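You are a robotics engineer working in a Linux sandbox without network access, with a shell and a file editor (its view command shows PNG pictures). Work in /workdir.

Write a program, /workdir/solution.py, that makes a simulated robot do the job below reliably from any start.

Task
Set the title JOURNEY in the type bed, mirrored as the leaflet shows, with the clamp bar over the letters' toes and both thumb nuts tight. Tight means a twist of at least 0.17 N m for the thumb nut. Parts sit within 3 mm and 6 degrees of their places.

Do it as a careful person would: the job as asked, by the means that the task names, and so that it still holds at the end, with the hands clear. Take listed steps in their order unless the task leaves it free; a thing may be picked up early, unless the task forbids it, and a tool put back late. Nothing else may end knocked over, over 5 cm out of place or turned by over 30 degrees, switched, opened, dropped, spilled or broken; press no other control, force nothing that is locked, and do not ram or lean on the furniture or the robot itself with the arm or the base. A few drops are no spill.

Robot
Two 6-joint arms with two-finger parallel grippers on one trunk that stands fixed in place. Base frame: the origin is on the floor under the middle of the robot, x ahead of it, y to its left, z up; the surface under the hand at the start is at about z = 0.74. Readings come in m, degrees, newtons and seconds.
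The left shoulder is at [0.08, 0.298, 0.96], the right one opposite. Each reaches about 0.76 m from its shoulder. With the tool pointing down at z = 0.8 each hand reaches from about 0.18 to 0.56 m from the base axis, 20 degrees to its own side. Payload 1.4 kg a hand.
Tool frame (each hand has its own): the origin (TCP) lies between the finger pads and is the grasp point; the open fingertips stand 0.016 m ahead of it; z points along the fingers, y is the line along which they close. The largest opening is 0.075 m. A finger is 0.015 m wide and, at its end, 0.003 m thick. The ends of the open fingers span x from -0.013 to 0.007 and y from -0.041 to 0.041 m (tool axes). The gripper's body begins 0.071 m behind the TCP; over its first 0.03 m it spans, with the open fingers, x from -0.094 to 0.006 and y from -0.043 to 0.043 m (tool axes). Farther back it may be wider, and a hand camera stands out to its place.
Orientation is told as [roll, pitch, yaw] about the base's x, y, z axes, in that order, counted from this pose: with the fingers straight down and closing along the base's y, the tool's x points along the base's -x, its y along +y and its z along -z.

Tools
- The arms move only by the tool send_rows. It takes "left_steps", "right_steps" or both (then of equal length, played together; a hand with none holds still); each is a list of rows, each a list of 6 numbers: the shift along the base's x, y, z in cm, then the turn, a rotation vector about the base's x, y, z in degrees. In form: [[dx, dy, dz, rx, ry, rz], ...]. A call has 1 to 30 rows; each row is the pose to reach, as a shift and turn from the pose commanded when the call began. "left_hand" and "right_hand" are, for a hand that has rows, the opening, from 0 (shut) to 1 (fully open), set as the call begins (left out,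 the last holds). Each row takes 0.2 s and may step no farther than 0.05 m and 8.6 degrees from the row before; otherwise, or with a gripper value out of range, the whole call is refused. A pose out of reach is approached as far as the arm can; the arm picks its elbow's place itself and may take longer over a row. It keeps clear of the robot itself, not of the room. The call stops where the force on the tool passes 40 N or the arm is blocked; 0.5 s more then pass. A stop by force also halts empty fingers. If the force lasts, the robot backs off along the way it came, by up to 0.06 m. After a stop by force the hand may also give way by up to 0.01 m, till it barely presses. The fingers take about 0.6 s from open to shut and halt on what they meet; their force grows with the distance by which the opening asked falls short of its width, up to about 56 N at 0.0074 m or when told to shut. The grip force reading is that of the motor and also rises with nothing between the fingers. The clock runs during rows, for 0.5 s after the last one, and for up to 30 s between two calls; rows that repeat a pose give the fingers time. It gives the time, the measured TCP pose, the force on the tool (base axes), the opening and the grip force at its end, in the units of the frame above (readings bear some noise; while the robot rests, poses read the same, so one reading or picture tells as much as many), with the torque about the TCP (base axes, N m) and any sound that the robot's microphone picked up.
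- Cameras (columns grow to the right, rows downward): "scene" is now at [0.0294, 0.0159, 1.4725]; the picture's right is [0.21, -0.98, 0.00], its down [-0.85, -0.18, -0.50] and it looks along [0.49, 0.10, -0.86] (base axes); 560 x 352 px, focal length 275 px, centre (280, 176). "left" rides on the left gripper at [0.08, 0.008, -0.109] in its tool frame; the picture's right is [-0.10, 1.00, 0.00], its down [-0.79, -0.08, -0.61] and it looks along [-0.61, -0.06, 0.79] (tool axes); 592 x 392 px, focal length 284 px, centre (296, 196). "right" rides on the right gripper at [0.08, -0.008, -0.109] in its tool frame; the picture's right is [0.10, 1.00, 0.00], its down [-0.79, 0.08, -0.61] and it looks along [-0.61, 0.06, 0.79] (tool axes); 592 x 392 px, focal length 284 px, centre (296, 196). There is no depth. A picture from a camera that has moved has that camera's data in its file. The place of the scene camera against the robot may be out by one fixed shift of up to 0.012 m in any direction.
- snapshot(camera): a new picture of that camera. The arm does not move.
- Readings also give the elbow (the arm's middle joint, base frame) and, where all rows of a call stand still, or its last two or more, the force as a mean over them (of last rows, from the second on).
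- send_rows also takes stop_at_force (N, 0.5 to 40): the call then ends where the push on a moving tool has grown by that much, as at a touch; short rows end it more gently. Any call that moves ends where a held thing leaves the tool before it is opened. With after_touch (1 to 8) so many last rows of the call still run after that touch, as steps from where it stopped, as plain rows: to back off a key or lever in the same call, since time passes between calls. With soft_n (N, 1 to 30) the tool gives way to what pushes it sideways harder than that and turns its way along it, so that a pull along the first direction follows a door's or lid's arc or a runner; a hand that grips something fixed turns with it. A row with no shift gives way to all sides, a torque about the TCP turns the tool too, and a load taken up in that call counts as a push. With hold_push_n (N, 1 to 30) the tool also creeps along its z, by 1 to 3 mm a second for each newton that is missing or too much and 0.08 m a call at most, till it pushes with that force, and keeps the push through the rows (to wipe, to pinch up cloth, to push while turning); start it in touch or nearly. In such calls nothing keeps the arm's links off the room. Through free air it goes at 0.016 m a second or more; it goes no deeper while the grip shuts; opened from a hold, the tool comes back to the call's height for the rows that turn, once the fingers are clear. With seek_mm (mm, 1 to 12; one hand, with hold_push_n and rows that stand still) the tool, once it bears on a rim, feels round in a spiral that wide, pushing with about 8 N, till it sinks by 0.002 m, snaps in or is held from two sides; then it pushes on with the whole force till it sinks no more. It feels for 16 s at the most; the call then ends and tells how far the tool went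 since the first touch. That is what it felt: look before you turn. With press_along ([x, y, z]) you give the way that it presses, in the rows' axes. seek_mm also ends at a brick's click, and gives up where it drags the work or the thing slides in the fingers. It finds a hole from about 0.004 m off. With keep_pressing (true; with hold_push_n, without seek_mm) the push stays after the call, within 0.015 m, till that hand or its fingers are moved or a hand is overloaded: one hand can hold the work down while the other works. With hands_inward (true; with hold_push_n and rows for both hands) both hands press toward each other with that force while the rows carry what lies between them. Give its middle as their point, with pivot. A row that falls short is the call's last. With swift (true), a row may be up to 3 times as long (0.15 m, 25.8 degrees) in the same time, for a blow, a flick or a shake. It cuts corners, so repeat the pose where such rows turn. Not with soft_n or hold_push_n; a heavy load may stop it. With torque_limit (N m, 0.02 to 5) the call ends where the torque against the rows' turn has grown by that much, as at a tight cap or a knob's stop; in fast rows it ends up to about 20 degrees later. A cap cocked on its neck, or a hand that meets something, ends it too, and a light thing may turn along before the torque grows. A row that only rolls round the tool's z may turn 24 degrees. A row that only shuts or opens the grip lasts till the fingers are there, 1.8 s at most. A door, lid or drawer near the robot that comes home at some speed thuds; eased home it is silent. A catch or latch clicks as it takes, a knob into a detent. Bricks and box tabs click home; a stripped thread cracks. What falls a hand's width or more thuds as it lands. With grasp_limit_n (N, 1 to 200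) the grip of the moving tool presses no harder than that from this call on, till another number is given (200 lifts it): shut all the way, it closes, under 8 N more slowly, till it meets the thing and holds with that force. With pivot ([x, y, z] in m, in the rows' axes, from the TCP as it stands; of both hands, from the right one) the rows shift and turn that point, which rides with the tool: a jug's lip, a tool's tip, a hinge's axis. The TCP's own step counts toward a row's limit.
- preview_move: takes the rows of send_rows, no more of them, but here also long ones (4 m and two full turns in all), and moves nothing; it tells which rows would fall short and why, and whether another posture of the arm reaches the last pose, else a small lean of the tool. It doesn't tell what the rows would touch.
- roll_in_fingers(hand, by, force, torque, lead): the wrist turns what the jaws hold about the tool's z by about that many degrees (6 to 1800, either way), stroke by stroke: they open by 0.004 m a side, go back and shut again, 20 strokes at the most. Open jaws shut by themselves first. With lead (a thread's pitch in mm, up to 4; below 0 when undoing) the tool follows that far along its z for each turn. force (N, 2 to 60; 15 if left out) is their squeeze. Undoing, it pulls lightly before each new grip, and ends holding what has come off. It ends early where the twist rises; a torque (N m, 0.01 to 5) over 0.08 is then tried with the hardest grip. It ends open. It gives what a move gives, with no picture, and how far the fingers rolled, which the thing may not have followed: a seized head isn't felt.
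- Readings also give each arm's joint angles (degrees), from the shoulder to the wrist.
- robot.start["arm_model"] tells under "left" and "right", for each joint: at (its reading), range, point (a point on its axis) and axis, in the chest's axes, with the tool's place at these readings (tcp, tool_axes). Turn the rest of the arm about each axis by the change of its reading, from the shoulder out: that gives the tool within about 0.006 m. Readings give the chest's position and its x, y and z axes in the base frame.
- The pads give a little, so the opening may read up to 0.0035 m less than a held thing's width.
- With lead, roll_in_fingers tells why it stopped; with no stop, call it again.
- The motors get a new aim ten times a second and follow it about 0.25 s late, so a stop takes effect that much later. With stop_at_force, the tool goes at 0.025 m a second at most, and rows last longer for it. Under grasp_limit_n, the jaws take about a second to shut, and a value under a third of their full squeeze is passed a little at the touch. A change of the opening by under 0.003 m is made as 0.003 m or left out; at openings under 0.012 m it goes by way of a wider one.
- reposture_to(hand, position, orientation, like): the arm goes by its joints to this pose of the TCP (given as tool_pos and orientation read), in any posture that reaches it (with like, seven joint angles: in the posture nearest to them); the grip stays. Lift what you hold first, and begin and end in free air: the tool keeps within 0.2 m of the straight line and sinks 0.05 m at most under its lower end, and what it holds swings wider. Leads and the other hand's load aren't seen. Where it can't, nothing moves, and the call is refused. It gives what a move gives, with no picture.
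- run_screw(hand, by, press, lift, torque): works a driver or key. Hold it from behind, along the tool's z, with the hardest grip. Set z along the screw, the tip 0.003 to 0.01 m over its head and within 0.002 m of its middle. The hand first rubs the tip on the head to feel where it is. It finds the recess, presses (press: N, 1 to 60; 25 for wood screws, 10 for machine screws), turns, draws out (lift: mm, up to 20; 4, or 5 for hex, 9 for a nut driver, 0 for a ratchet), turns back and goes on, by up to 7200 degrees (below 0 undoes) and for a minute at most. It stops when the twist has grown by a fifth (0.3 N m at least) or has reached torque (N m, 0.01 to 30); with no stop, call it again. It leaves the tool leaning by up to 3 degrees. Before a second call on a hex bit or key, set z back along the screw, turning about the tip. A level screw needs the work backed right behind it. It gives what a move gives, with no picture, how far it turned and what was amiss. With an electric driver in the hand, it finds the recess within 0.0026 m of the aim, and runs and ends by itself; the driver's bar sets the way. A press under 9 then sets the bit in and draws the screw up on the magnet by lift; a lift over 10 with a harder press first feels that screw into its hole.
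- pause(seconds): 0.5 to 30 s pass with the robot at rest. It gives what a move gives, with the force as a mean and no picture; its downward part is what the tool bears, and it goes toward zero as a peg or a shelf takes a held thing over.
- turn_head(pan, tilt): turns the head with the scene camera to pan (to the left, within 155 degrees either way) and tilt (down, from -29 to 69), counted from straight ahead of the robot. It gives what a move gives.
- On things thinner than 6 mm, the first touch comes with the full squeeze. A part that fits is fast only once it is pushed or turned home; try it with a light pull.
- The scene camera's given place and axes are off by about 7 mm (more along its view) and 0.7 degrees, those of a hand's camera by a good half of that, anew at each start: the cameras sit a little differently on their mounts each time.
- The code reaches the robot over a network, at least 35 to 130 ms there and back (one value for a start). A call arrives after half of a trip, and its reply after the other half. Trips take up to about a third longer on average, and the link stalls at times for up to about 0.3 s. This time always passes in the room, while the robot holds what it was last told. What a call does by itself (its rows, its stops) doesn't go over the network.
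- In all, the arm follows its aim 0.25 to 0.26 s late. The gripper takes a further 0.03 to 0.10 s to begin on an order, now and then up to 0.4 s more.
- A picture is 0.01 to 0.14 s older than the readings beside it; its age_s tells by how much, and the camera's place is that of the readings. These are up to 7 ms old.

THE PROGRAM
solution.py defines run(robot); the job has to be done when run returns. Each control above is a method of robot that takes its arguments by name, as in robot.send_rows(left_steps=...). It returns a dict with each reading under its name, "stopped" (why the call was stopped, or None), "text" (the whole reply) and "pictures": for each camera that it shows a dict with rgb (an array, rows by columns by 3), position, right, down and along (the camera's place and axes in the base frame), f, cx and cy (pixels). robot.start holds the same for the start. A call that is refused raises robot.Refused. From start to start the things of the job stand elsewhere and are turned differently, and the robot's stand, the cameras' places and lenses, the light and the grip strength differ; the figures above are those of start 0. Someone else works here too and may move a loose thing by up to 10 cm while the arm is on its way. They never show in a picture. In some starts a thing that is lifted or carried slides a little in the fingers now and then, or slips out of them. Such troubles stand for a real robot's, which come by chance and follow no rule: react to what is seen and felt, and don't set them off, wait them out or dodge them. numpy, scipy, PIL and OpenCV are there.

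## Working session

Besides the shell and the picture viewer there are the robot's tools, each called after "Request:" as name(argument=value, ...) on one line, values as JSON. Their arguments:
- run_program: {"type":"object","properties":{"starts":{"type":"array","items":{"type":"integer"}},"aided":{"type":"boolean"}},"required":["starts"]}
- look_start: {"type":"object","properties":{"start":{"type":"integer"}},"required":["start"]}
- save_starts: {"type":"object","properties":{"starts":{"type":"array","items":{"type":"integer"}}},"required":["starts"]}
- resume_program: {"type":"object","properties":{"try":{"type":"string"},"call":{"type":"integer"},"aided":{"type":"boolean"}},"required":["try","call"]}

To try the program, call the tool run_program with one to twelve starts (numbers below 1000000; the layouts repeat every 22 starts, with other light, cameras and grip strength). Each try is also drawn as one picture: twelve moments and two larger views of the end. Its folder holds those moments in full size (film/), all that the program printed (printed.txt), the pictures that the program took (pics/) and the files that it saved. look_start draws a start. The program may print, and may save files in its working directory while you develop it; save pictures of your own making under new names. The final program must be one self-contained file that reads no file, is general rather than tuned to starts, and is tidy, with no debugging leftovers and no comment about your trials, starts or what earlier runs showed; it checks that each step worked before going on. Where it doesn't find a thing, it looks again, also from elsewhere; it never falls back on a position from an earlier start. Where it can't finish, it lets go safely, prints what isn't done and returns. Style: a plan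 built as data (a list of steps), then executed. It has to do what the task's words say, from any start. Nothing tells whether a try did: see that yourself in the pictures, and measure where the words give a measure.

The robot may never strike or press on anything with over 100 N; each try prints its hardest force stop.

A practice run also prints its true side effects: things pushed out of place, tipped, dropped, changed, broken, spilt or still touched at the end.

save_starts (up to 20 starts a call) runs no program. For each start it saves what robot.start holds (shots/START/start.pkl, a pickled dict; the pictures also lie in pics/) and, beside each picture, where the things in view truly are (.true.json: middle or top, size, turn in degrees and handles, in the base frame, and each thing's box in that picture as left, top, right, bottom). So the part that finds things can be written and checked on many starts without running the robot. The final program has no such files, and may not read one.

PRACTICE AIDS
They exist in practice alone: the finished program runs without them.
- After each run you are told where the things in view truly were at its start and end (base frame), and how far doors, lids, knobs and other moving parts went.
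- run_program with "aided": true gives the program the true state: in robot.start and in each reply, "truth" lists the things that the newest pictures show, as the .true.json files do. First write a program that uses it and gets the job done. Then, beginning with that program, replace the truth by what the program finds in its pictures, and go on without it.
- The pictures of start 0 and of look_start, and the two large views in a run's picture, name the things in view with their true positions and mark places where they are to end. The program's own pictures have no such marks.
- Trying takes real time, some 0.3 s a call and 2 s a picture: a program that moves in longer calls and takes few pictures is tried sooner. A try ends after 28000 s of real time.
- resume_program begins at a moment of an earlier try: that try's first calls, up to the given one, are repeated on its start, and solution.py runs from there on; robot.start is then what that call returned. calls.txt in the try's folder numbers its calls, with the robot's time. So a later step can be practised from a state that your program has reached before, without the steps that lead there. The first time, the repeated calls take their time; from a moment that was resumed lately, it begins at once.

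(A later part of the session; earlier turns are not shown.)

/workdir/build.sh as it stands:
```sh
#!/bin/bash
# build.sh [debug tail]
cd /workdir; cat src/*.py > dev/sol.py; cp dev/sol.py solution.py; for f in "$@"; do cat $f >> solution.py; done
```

Request:
run_program(starts=[45,46,47,48,49,50,52,53,54,55], aided=true)

```text
start 45: the program ran to its end; ended at 23 s after 11 calls; force stops 0; side effects: none; picture: runs/012_start45/film.png
truly, at the start (base frame, m): type bed middle [0.429, -0.084, 0.758], turned 170.0 degrees; wood letter middle [0.489, 0.146, 0.76], turned -93.0 degrees; wood letter middle [0.434, 0.131, 0.76], turned -75.0 degrees; wood letter middle [0.56, 0.177, 0.76], turned -9.0 degrees; wood letter middle [0.589, 0.043, 0.757], turned -139.0 degrees; wood letter middle [0.242, 0.117, 0.752], turned -36.0 degrees; wood letter middle [0.544, 0.1, 0.76], turned -135.0 degrees; wood letter middle [0.477, 0.069, 0.76], turned 59.0 degrees; clamp bar middle [0.486, -0.496, 0.763], turned -175.0 degrees; thumb nut middle [0.494, -0.244, 0.752], turned -5.0 degrees; thumb nut middle [0.537, -0.429, 0.757], turned -114.0 degrees; clamp board middle [0.475, -0.386, 0.744], turned -89.0 degrees; spare letter middle [0.49, 0.206, 0.76], turned -88.0 degrees; letter board middle [0.492, 0.146, 0.744], turned -91.0 degrees; spare letter middle [0.425, 0.087, 0.76], turned -97.0 degrees
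truly, at the end (base frame, m): type bed middle [0.429, -0.084, 0.758], turned 170.0 degrees; wood letter middle [0.489, 0.146, 0.76], turned -93.0 degrees; wood letter middle [0.434, 0.131, 0.76], turned -75.0 degrees; wood letter middle [0.56, 0.177, 0.76], turned -9.0 degrees; wood letter middle [0.589, 0.043, 0.757], turned -139.0 degrees; wood letter middle [0.242, 0.117, 0.752], turned -36.0 degrees; wood letter middle [0.544, 0.1, 0.76], turned -135.0 degrees; wood letter middle [0.477, 0.069, 0.76], turned 59.0 degrees; clamp bar middle [0.486, -0.496, 0.763], turned -175.0 degrees; thumb nut middle [0.494, -0.244, 0.752], turned -5.0 degrees; thumb nut middle [0.537, -0.429, 0.757], turned -114.0 degrees; spare letter middle [0.425, 0.087, 0.76], turned -97.0 degrees; letter board middle [0.492, 0.146, 0.744], turned -91.0 degrees; spare letter middle [0.49, 0.206, 0.76], turned -88.0 degrees; title leaflet middle [0.779, -0.097, 0.873], turned -77.0 degrees; clamp board middle [0.475, -0.386, 0.744], turned -89.0 degrees
l 77 0.72; l 61 0.69; TROUBLE the left arm was held up (it fell short)
0 cpu 1

start 46: the program ran to its end; ended at 160 s after 80 calls; force stops 0; side effects: none; picture: runs/012_start46/film.png
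truly, at the start (base frame, m): type bed middle [0.441, -0.011, 0.758], turned 86.0 degrees; wood letter middle [0.341, 0.219, 0.752], turned -50.0 degrees; wood letter middle [0.402, 0.315, 0.76], turned -100.0 degrees; wood letter middle [0.585, 0.181, 0.76], turned 111.0 degrees; wood letter middle [0.494, 0.184, 0.76], turned 172.0 degrees; wood letter middle [0.471, 0.243, 0.76], turned -46.0 degrees; wood letter middle [0.59, 0.246, 0.76], turned -145.0 degrees; wood letter middle [0.597, 0.131, 0.755], turned 95.0 degrees; clamp bar middle [0.541, -0.368, 0.763], turned 10.0 degrees; thumb nut middle [0.381, -0.286, 0.752], turned 85.0 degrees; clamp board middle [0.463, -0.283, 0.744], turned -86.0 degrees; spare letter middle [0.497, 0.3, 0.76], turned -87.0 degrees; spare letter middle [0.433, 0.18, 0.76], turned -96.0 degrees; letter board middle [0.5, 0.24, 0.744], turned -90.0 degrees
truly, at the end (base frame, m): type bed middle [0.441, -0.011, 0.758], turned 86.0 degrees; wood letter middle [0.341, 0.219, 0.752], turned -50.0 degrees; wood letter middle [0.402, 0.315, 0.76], turned -100.0 degrees; wood letter middle [0.585, 0.181, 0.76], turned 111.0 degrees; wood letter middle [0.494, 0.184, 0.76], turned 172.0 degrees; wood letter middle [0.471, 0.243, 0.76], turned -46.0 degrees; wood letter middle [0.59, 0.246, 0.76], turned -145.0 degrees; wood letter middle [0.597, 0.131, 0.755], turned 95.0 degrees; clamp bar middle [0.541, -0.368, 0.763], turned 10.0 degrees; thumb nut middle [0.513, -0.226, 0.757], turned -94.0 degrees; thumb nut middle [0.381, -0.286, 0.752], turned 85.0 degrees; clamp board middle [0.463, -0.283, 0.744], turned -86.0 degrees; spare letter middle [0.497, 0.3, 0.76], turned -87.0 degrees; letter board middle [0.5, 0.24,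 0.744], turned -90.0 degrees; spare letter middle [0.433, 0.18, 0.76], turned -96.0 degrees
l 94 0.86; l 92 0.86; l 92 0.79; l 92 0.79; l 91 0.78; l 90 0.76; r 102 0.75; r 98 0.77; r 99 0.85; r 98 0.8; r 98 0.81; r 98 0.83; 
misfit [1.6 2.2 2.6 2.2 6.4 3.4 2.2 2.  3.8 3.  2.2 2.2] bed [441.9 -11.7] 85.6 [0.441, -0.011, 0.758] 86.0 [array([-0.7, -0.1,  0.8, -0.1, -0.9,  1.2]), array([-1. , -0.2,  1. ,  0. , -0.2,  3.7])]
15 cpu 7

start 47: the program ran to its end; ended at 201 s after 94 calls; force stops 0; side effects: none; picture: runs/012_start47/film.png
truly, at the start (base frame, m): type bed middle [0.395, -0.048, 0.758], turned -177.0 degrees; wood letter middle [0.497, 0.14, 0.76], turned -92.0 degrees; wood letter middle [0.274, 0.167, 0.752], turned -133.0 degrees; wood letter middle [0.608, 0.176, 0.757], turned 65.0 degrees; wood letter middle [0.509, 0.258, 0.75], turned -76.0 degrees; wood letter middle [0.34, 0.162, 0.752], turned 113.0 degrees; wood letter middle [0.584, 0.132, 0.76], turned -109.0 degrees; wood letter middle [0.491, 0.064, 0.76], turned 152.0 degrees; clamp bar middle [0.542, -0.253, 0.755], turned 123.0 degrees; thumb nut middle [0.379, -0.331, 0.752], turned 114.0 degrees; thumb nut middle [0.43, -0.377, 0.757], turned 169.0 degrees; spare letter middle [0.433, 0.08, 0.76], turned -96.0 degrees; clamp board middle [0.474, -0.367, 0.744], turned -74.0 degrees; spare letter middle [0.497, 0.2, 0.76], turned -87.0 degrees; letter board middle [0.5, 0.14, 0.744], turned -90.0 degrees
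truly, at the end (base frame, m): type bed middle [0.395, -0.048, 0.758], turned -177.0 degrees; wood letter middle [0.497, 0.14, 0.76], turned -92.0 degrees; wood letter middle [0.274, 0.167, 0.752], turned -133.0 degrees; wood letter middle [0.608, 0.176, 0.757], turned 65.0 degrees; wood letter middle [0.509, 0.258, 0.75], turned -76.0 degrees; wood letter middle [0.34, 0.162, 0.752], turned 113.0 degrees; wood letter middle [0.584, 0.132, 0.76], turned -109.0 degrees; wood letter middle [0.491, 0.064, 0.76], turned 152.0 degrees; clamp bar middle [0.542, -0.253, 0.755], turned 123.0 degrees; thumb nut middle [0.379, -0.331, 0.752], turned 114.0 degrees; thumb nut middle [0.43, -0.377, 0.757], turned 169.0 degrees; clamp board middle [0.474, -0.367, 0.744], turned -74.0 degrees
l 86 0.77; l 81 0.71; l 78 0.74; l 78 0.81; l 78 0.75; l 78 0.72; r 118 0.78; r 115 0.75; r 118 0.68; r 118 0.77; r 119 0.78; r 118 0.81; 
misfit [4.6 5.4 2.3 2.3 5.1 4.1 2.7 4.6 2.9 3.6 2.6 5.7] bed [400.2 -60.7] -178.9 [0.395, -0.048, 0.758] -177.0 [array([ 0.1,  0.3, -0.2, -2.1, -2.2,  2.3]), array([-2.3, -0.2,  0.8,  0.4,  0.1, -0.9])]
15 cpu 7

start 48: the program ran to its end; ended at 181 s after 84 calls; force stops 0; side effects: none; picture: runs/012_start48/film.png
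truly, at the start (base frame, m): type bed middle [0.452, 0.089, 0.758], turned -79.0 degrees; wood letter middle [0.45, 0.422, 0.76], turned -10.0 degrees; wood letter middle [0.284, 0.35, 0.752], turned 148.0 degrees; wood letter middle [0.541, 0.427, 0.76], turned 157.0 degrees; wood letter middle [0.476, 0.315, 0.76], turned -163.0 degrees; wood letter middle [0.338, 0.339, 0.752], turned -134.0 degrees; wood letter middle [0.584, 0.333, 0.76], turned -64.0 degrees; wood letter middle [0.595, 0.232, 0.756], turned -105.0 degrees; clamp bar middle [0.459, -0.148, 0.763], turned 144.0 degrees; thumb nut middle [0.405, -0.304, 0.757], turned -4.0 degrees; thumb nut middle [0.461, -0.301, 0.757], turned -38.0 degrees; clamp board middle [0.469, -0.209, 0.744], turned -96.0 degrees; spare letter middle [0.497, 0.4, 0.76], turned -87.0 degrees; spare letter middle [0.433, 0.28, 0.76], turned -96.0 degrees; letter board middle [0.5, 0.34, 0.744], turned -90.0 degrees
truly, at the end (base frame, m): type bed middle [0.452, 0.089, 0.758], turned -79.0 degrees; wood letter middle [0.45, 0.422, 0.76], turned -10.0 degrees; wood letter middle [0.284, 0.35, 0.752], turned 148.0 degrees; wood letter middle [0.541, 0.427, 0.76], turned 157.0 degrees; wood letter middle [0.476, 0.315, 0.76], turned -163.0 degrees; wood letter middle [0.338, 0.339, 0.752], turned -134.0 degrees; wood letter middle [0.584, 0.333, 0.76], turned -64.0 degrees; wood letter middle [0.595, 0.232, 0.756], turned -105.0 degrees; clamp bar middle [0.459, -0.148, 0.763], turned 144.0 degrees; thumb nut middle [0.405, -0.304, 0.757], turned -4.0 degrees; thumb nut middle [0.461, -0.301, 0.757], turned -38.0 degrees; spare letter middle [0.497, 0.4, 0.76], turned -87.0 degrees; den door knob middle [0.248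, -0.891, 0.935], turned to -0.0 degrees (shut 0.0, open 50.0); spare letter middle [0.433, 0.28, 0.76], turned -96.0 degrees; letter board middle [0.5, 0.34, 0.744], turned -90.0 degrees; clamp board middle [0.469, -0.209, 0.744], turned -96.0 degrees
truly, parts that move: den door knob turns from 0 (shut) to 50 (open) degrees: -0 at the start, -0 to -0 on the way, -0 at the end
l 115 0.71; l 118 0.78; l 119 0.73; l 119 0.71; l 119 0.67; l 119 0.73; r 70 0.81; r 69 0.67; r 69 0.8; r 69 0.74; r 69 0.71; r 69 0.83; 
misfit [1.3 4.4 1.4 2.5 3.5 4.1 1.6 2.  2.8 3.6 1.9 2. ] bed [445.5  86.9] -79.2 [0.452, 0.089, 0.758] -79.0 [array([-1.2, -0. ,  0.6,  1.4, -2.7,  1.4]), array([-0.5,  0. ,  0.8,  1.4,  0.1, -0.5])]
16 cpu 7

start 49: the program ran to its end; ended at 170 s after 85 calls; force stops 0; side effects: none; picture: runs/012_start49/film.png
truly, at the start (base frame, m): type bed middle [0.477, -0.013, 0.758], turned 103.0 degrees; wood letter middle [0.479, 0.227, 0.76], turned -86.0 degrees; wood letter middle [0.402, 0.27, 0.76], turned -86.0 degrees; wood letter middle [0.606, 0.358, 0.75], turned -114.0 degrees; wood letter middle [0.561, 0.18, 0.76], turned -88.0 degrees; wood letter middle [0.387, 0.331, 0.756], turned 37.0 degrees; wood letter middle [0.611, 0.193, 0.756], turned 119.0 degrees; wood letter middle [0.48, 0.159, 0.76], turned -174.0 degrees; clamp bar middle [0.496, -0.192, 0.763], turned 14.0 degrees; thumb nut middle [0.446, -0.383, 0.757], turned -93.0 degrees; thumb nut middle [0.41, -0.299, 0.757], turned -152.0 degrees; clamp board middle [0.457, -0.285, 0.744], turned -89.0 degrees; spare letter middle [0.497, 0.3, 0.76], turned -87.0 degrees; spare letter middle [0.433, 0.18, 0.76], turned -96.0 degrees; letter board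 middle [0.5, 0.24, 0.744], turned -90.0 degrees
truly, at the end (base frame, m): type bed middle [0.477, -0.013, 0.758], turned 103.0 degrees; wood letter middle [0.479, 0.227, 0.76], turned -86.0 degrees; wood letter middle [0.402, 0.27, 0.76], turned -86.0 degrees; wood letter middle [0.606, 0.358, 0.75], turned -114.0 degrees; wood letter middle [0.561, 0.18, 0.76], turned -88.0 degrees; wood letter middle [0.387, 0.331, 0.756], turned 37.0 degrees; wood letter middle [0.611, 0.193, 0.756], turned 119.0 degrees; wood letter middle [0.48, 0.159, 0.76], turned -174.0 degrees; clamp bar middle [0.496, -0.192, 0.763], turned 14.0 degrees; thumb nut middle [0.446, -0.383, 0.757], turned -93.0 degrees; thumb nut middle [0.41, -0.299, 0.757], turned -152.0 degrees; clamp board middle [0.457, -0.285, 0.744], turned -89.0 degrees; spare letter middle [0.497, 0.3, 0.76], turned -87.0 degrees
l 72 0.83; l 77 0.82; l 77 0.84; l 77 0.81; l 77 0.81; l 77 0.73; r 85 0.79; r 86 0.84; r 86 0.83; r 86 0.79; r 86 0.76; r 86 0.82; 
misfit [1.9 2.6 2.2 2.9 2.8 2.5 1.  1.8 1.2 2.2 2.  2.5] bed [479.5 -16.2] 101.6 [0.477, -0.013, 0.758] 103.0 [array([ 1.6, -0.4,  0.4, -2. ,  1.9, -3.8]), array([-0. ,  0.2, -0.1,  0.5,  1.9,  3.2])]
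15 cpu 7

start 50: the program ran to its end; ended at 180 s after 87 calls; force stops 0; side effects: none; picture: runs/012_start50/film.png
truly, at the start (base frame, m): type bed middle [0.396, 0.027, 0.758], turned -85.0 degrees; wood letter middle [0.29, 0.292, 0.752], turned -145.0 degrees; wood letter middle [0.4, 0.411, 0.751], turned -38.0 degrees; wood letter middle [0.617, 0.178, 0.75], turned 153.0 degrees; wood letter middle [0.536, 0.409, 0.75], turned -90.0 degrees; wood letter middle [0.427, 0.347, 0.76], turned 168.0 degrees; wood letter middle [0.44, 0.18, 0.756], turned 32.0 degrees; wood letter middle [0.542, 0.245, 0.76], turned 171.0 degrees; clamp bar middle [0.508, -0.24, 0.763], turned -92.0 degrees; thumb nut middle [0.433, -0.216, 0.757], turned -45.0 degrees; thumb nut middle [0.432, -0.353, 0.757], turned 151.0 degrees; spare letter middle [0.433, 0.23, 0.76], turned -96.0 degrees; clamp board middle [0.475, -0.239, 0.744], turned -92.0 degrees; letter board middle [0.5, 0.29, 0.744], turned -90.0 degrees; spare letter middle [0.497, 0.35, 0.76], turned -87.0 degrees; title leaflet middle [0.703, -0.077, 0.873], turned -93.0 degrees
truly, at the end (base frame, m): type bed middle [0.396, 0.027, 0.758], turned -85.0 degrees; wood letter middle [0.29, 0.292, 0.752], turned -145.0 degrees; wood letter middle [0.4, 0.411, 0.751], turned -38.0 degrees; wood letter middle [0.617, 0.178, 0.75], turned 153.0 degrees; wood letter middle [0.536, 0.409, 0.75], turned -90.0 degrees; wood letter middle [0.427, 0.347, 0.76], turned 168.0 degrees; wood letter middle [0.44, 0.18, 0.756], turned 32.0 degrees; wood letter middle [0.542, 0.245, 0.76], turned 171.0 degrees; clamp bar middle [0.508, -0.24, 0.763], turned -92.0 degrees; thumb nut middle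 [0.433, -0.216, 0.757], turned -45.0 degrees; thumb nut middle [0.432, -0.353, 0.757], turned 151.0 degrees; spare letter middle [0.497, 0.35, 0.76], turned -87.0 degrees; spare letter middle [0.433, 0.23, 0.76], turned -96.0 degrees; letter board middle [0.5, 0.29, 0.744], turned -90.0 degrees; den door knob middle [0.248, -0.941, 0.935], turned to -0.0 degrees (shut 0.0, open 50.0); clamp board middle [0.475, -0.239, 0.744], turned -92.0 degrees
truly, parts that move: den door knob turns from 0 (shut) to 50 (open) degrees: -0 at the start, -0 to -0 on the way, -0 at the end
l 108 0.66; l 105 0.74; l 107 0.68; l 102 0.73; l 103 0.68; l 104 0.65; r 95 0.64; r 94 0.7; r 93 0.61; r 93 0.67; r 94 0.67; r 95 0.7; 
misfit [2.  2.5 8.1 2.2 3.3 3.5 1.9 3.5 3.1 6.3 2.8] bed [387.7  33. ] -83.7 [0.396, 0.027, 0.758] -85.0 [array([-1.4,  0.4,  0.5,  3.2, -0.1, -1.4]), array([ 0.8,  0.3, -0.1,  1.3,  0.4,  2.2])]
16 cpu 7

start 52: the program ran to its end; ended at 168 s after 84 calls; force stops 0; side effects: none; picture: runs/012_start52/film.png
truly, at the start (base frame, m): type bed middle [0.475, -0.008, 0.758], turned 22.0 degrees; wood letter middle [0.306, 0.254, 0.752], turned 127.0 degrees; wood letter middle [0.394, 0.343, 0.756], turned 42.0 degrees; wood letter middle [0.549, 0.32, 0.76], turned 2.0 degrees; wood letter middle [0.596, 0.276, 0.76], turned -7.0 degrees; wood letter middle [0.497, 0.245, 0.76], turned -119.0 degrees; wood letter middle [0.571, 0.221, 0.76], turned 163.0 degrees; wood letter middle [0.503, 0.18, 0.76], turned 94.0 degrees; clamp bar middle [0.534, -0.262, 0.761], turned -78.0 degrees; thumb nut middle [0.412, -0.413, 0.757], turned 76.0 degrees; thumb nut middle [0.464, -0.364, 0.757], turned -132.0 degrees; clamp board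 middle [0.458, -0.293, 0.744], turned -88.0 degrees; spare letter middle [0.497, 0.3, 0.76], turned -87.0 degrees; spare letter middle [0.433, 0.18, 0.76], turned -96.0 degrees; letter board middle [0.5, 0.24, 0.744], turned -90.0 degrees; title leaflet middle [0.728, -0.127, 0.873], turned -93.0 degrees
truly, at the end (base frame, m): type bed middle [0.475, -0.008, 0.758], turned 22.0 degrees; wood letter middle [0.306, 0.254, 0.752], turned 127.0 degrees; wood letter middle [0.394, 0.343, 0.756], turned 42.0 degrees; wood letter middle [0.549, 0.32, 0.76], turned 2.0 degrees; wood letter middle [0.596, 0.276, 0.76], turned -7.0 degrees; wood letter middle [0.497, 0.245, 0.76], turned -119.0 degrees; wood letter middle [0.571, 0.221, 0.76], turned 163.0 degrees; wood letter middle [0.503, 0.18, 0.76], turned 94.0 degrees; clamp bar middle [0.534, -0.262, 0.761], turned -78.0 degrees; thumb nut middle [0.412, -0.413, 0.757], turned 76.0 degrees; thumb nut middle [0.464, -0.364, 0.757], turned -132.0 degrees; clamp board middle [0.458, -0.293, 0.744], turned -88.0 degrees; spare letter middle [0.497, 0.3, 0.76], turned -87.0 degrees; letter board middle [0.5, 0.24, 0.744], turned -90.0 degrees; spare letter middle [0.433, 0.18, 0.76], turned -96.0 degrees
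l 86 0.76; l 88 0.81; l 89 0.77; l 89 0.76; l 89 0.74; l 89 0.77; r 92 0.77; r 88 0.81; r 88 0.78; r 88 0.8; r 87 0.71; r 87 0.78; 
misfit [1.3 2.  2.8 6.9 2.7 6.5 1.6 5.  6.  4.  5.7 1.2] bed [466.1  -2.2] 22.8 [0.475, -0.008, 0.758] 22.0 [array([-1.1, -0. ,  0.5,  3.1, -0.6, -0.1]), array([ 0.9, -0. ,  0.6,  0.7,  1.6,  1.6])]
14 cpu 7

start 53: the program ran to its end; ended at 174 s after 84 calls; force stops 0; side effects: none; picture: runs/012_start53/film.png
truly, at the start (base frame, m): type bed middle [0.478, -0.069, 0.758], turned 142.0 degrees; wood letter middle [0.485, 0.231, 0.76], turned -145.0 degrees; wood letter middle [0.502, 0.314, 0.751], turned 72.0 degrees; wood letter middle [0.572, 0.308, 0.75], turned 105.0 degrees; wood letter middle [0.663, 0.21, 0.756], turned -112.0 degrees; wood letter middle [0.374, 0.207, 0.752], turned 105.0 degrees; wood letter middle [0.543, 0.151, 0.76], turned 10.0 degrees; wood letter middle [0.609, 0.085, 0.757], turned -178.0 degrees; clamp bar middle [0.552, -0.354, 0.763], turned -96.0 degrees; thumb nut middle [0.443, -0.279, 0.752], turned 87.0 degrees; thumb nut middle [0.472, -0.452, 0.757], turned -179.0 degrees; clamp board middle [0.519, -0.35, 0.744], turned -96.0 degrees; spare letter middle [0.547, 0.25, 0.76], turned -87.0 degrees; spare letter middle [0.483, 0.13, 0.76], turned -96.0 degrees
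truly, at the end (base frame, m): type bed middle [0.478, -0.069, 0.758], turned 142.0 degrees; wood letter middle [0.485, 0.231, 0.76], turned -145.0 degrees; wood letter middle [0.502, 0.314, 0.751], turned 72.0 degrees; wood letter middle [0.572, 0.308, 0.75], turned 105.0 degrees; wood letter middle [0.663, 0.21, 0.756], turned -112.0 degrees; wood letter middle [0.374, 0.207, 0.752], turned 105.0 degrees; wood letter middle [0.543, 0.151, 0.76], turned 10.0 degrees; wood letter middle [0.609, 0.085, 0.757], turned -178.0 degrees; clamp bar middle [0.552, -0.354, 0.763], turned -96.0 degrees; thumb nut middle [0.443, -0.279, 0.752], turned 87.0 degrees; thumb nut middle [0.472, -0.452, 0.757], turned -179.0 degrees; clamp board middle [0.519, -0.35, 0.744], turned -96.0 degrees
l 55 0.66; l 62 0.71; l 59 0.73; l 60 0.68; l 62 0.69; l 62 0.74; r 99 0.71; r 88 0.75; r 88 0.73; r 89 0.79; r 89 0.75; r 90 0.7; 
misfit [ 3.5  3.2  2.3  5.9  4.5  2.1  4.4  2.7  2.9  1.2 10.9  2. ] bed [481.5 -65.1] 142.9 [0.478, -0.069, 0.758] 142.0 [array([-1.3, -0. ,  0.7,  0.9,  0.1,  6.3]), array([ 0.6, -0.9,  1.2, -2. ,  1.2,  2.4])]
14 cpu 7

start 54: the program ran to its end; ended at 191 s after 93 calls; force stops 0; side effects: none; picture: runs/012_start54/film.png
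truly, at the start (base frame, m): type bed middle [0.484, 0.065, 0.758], turned 167.0 degrees; wood letter middle [0.427, 0.394, 0.752], turned -100.0 degrees; wood letter middle [0.333, 0.314, 0.752], turned 85.0 degrees; wood letter middle [0.661, 0.339, 0.756], turned 39.0 degrees; wood letter middle [0.638, 0.194, 0.76], turned 47.0 degrees; wood letter middle [0.441, 0.279, 0.757], turned -97.0 degrees; wood letter middle [0.643, 0.27, 0.76], turned 83.0 degrees; wood letter middle [0.596, 0.335, 0.76], turned -147.0 degrees; clamp bar middle [0.558, -0.229, 0.763], turned -86.0 degrees; thumb nut middle [0.506, -0.128, 0.757], turned -105.0 degrees; thumb nut middle [0.482, -0.313, 0.757], turned -133.0 degrees; clamp board middle [0.526, -0.232, 0.744], turned -86.0 degrees; spare letter middle [0.547, 0.35, 0.76], turned -87.0 degrees; spare letter middle [0.483, 0.23, 0.76], turned -96.0 degrees; letter board middle [0.55, 0.29, 0.744], turned -90.0 degrees
truly, at the end (base frame, m): type bed middle [0.484, 0.065, 0.758], turned 167.0 degrees; wood letter middle [0.427, 0.394, 0.752], turned -100.0 degrees; wood letter middle [0.333, 0.314, 0.752], turned 85.0 degrees; wood letter middle [0.661, 0.339, 0.756], turned 39.0 degrees; wood letter middle [0.638, 0.194, 0.76], turned 47.0 degrees; wood letter middle [0.441, 0.279, 0.757], turned -97.0 degrees; wood letter middle [0.643, 0.27, 0.76], turned 83.0 degrees; wood letter middle [0.596, 0.335, 0.76], turned -147.0 degrees; clamp bar middle [0.558, -0.229, 0.763], turned -86.0 degrees; thumb nut middle [0.506, -0.128, 0.757], turned -105.0 degrees; thumb nut middle [0.482, -0.313, 0.757], turned -133.0 degrees; spare letter middle [0.547, 0.35, 0.76], turned -87.0 degrees; den door knob middle [0.298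, -0.941, 0.935], turned to -0.0 degrees (shut 0.0, open 50.0); spare letter middle [0.483, 0.23, 0.76], turned -96.0 degrees; letter board middle [0.55, 0.29, 0.744], turned -90.0 degrees
truly, parts that move: den door knob turns from 0 (shut) to 50 (open) degrees: -0 at the start, -0 to -0 on the way, -0 at the end
l 89 0.82; l 101 0.79; l 99 0.8; l 102 0.74; l 102 0.8; l 102 0.79; r 73 0.65; r 60 0.69; r 61 0.7; r 61 0.74; r 61 0.68; r 61 0.68; 
misfit [5.3 6.8 1.3 5.1 2.5 0.8 1.6 1.6 1.4 1.4 0.6 4. ] bed [477.1  77.4] 169.3 [0.484, 0.065, 0.758] 167.0 [array([-2. , -0.4,  1.6,  1.7, -0.4,  1.4]), array([ 1.1, -0.4,  1. , -1.2, -1. , -2.6])]
17 cpu 7

start 55: the program ran to its end; ended at 191 s after 90 calls; force stops 0; side effects: none; picture: runs/012_start55/film.png
truly, at the start (base frame, m): type bed middle [0.463, -0.051, 0.758], turned 144.0 degrees; wood letter middle [0.36, 0.19, 0.752], turned 76.0 degrees; wood letter middle [0.46, 0.24, 0.76], turned -50.0 degrees; wood letter middle [0.66, 0.256, 0.756], turned -150.0 degrees; wood letter middle [0.551, 0.068, 0.75], turned -41.0 degrees; wood letter middle [0.542, 0.194, 0.76], turned 72.0 degrees; wood letter middle [0.646, 0.155, 0.76], turned -72.0 degrees; wood letter middle [0.618, 0.104, 0.76], turned 108.0 degrees; clamp bar middle [0.57, -0.218, 0.763], turned 14.0 degrees; thumb nut middle [0.508, -0.463, 0.749], turned 89.0 degrees; thumb nut middle [0.426, -0.313, 0.752], turned 85.0 degrees; clamp board middle [0.506, -0.305, 0.744], turned -91.0 degrees; spare letter middle [0.547, 0.25, 0.76], turned -87.0 degrees
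truly, at the end (base frame, m): type bed middle [0.463, -0.051, 0.758], turned 144.0 degrees; wood letter middle [0.36, 0.19, 0.752], turned 76.0 degrees; wood letter middle [0.46, 0.24, 0.76], turned -50.0 degrees; wood letter middle [0.66, 0.256, 0.756], turned -150.0 degrees; wood letter middle [0.551, 0.068, 0.75], turned -41.0 degrees; wood letter middle [0.542, 0.194, 0.76], turned 72.0 degrees; wood letter middle [0.646, 0.155, 0.76], turned -72.0 degrees; wood letter middle [0.618, 0.104, 0.76], turned 108.0 degrees; clamp bar middle [0.57, -0.218, 0.763], turned 14.0 degrees; thumb nut middle [0.508, -0.463, 0.749], turned 89.0 degrees; thumb nut middle [0.426, -0.313, 0.752], turned 85.0 degrees; clamp board middle [0.506, -0.305, 0.744], turned -91.0 degrees
l 73 0.79; l 70 0.76; l 70 0.81; l 70 0.83; l 70 0.82; l 70 0.79; r 98 0.74; r 99 0.78; r 99 0.73; r 101 0.79; r 101 0.8; r 101 0.75; 
misfit [ 3.5  2.2  1.6  1.3  1.8  5.4  4.6  1.3 11.3  4.   3.5  2.7] bed [461.9 -60.7] 142.5 [0.463, -0.051, 0.758] 144.0 [array([ 0.5,  0. ,  0.7, -1.5, -0.8,  0.6]), array([-0.6, -0.3,  0.4,  1.4,  2. , -0.6])]
16 cpu 7
```

```bash
cd /workdir && cut -c1-330 runs/012_start45/calls.txt | tail -5; ls runs/012_start45
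```

```text
7 14.2 s snapshot
8 18.5 s send_rows
9 21.0 s send_rows
10 21.1 s snapshot
11 23.4 s send_rows
calls.txt
film
film.png
log.pkl
pics
printed.txt
solution.py
```

```bash
cd /workdir && cat > dev/trace.py <<'E'

import pickle,time,traceback
class Spy:
    def __init__(s,robot): s._r=robot; s.start=robot.start; s.Refused=robot.Refused; s.n=0; s.f=open('trace.txt','w'); s.truth=robot.start.get('truth')
    def note(s,*a): print('   #',*a,file=s.f,flush=True)
    def __getattr__(s,name):
        fn=getattr(s._r,name)
        def call(**kw):
            short={k:(f'{len(v)} rows last {np.round(v[-1],2).tolist()}' if k.endswith('steps') else v) for k,v in kw.items()}
            try: r=fn(**kw)
            except Exception as e:
                print('EXC',name,short,e,file=s.f,flush=True); raise
            s.n+=1
            if 'truth' in r and name=='snapshot': s.truth=r['truth']
            side=kw.get('hand') or ('left' if 'left_steps' in kw else 'right')
            head=' | '.join(l for l in r.get('text','').split('\n') if not l.startswith(('left_','right_','time_s','chest','head pan')))[:420] if name!='snapshot' else ''
            print(s.n,name,short,*[r.get(side+k) for k in ('_tool_pos','_contact_force','_finger_gap','_joint angles') if side+k in r],head,file=s.f,flush=True)
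            return r
        return call
_run=run
def run(robot):
    global SPY
    SPY=Spy(robot); _run(SPY)
E
./build.sh /tmp/collect.py dev/trace.py
```

```text
(no output)
```

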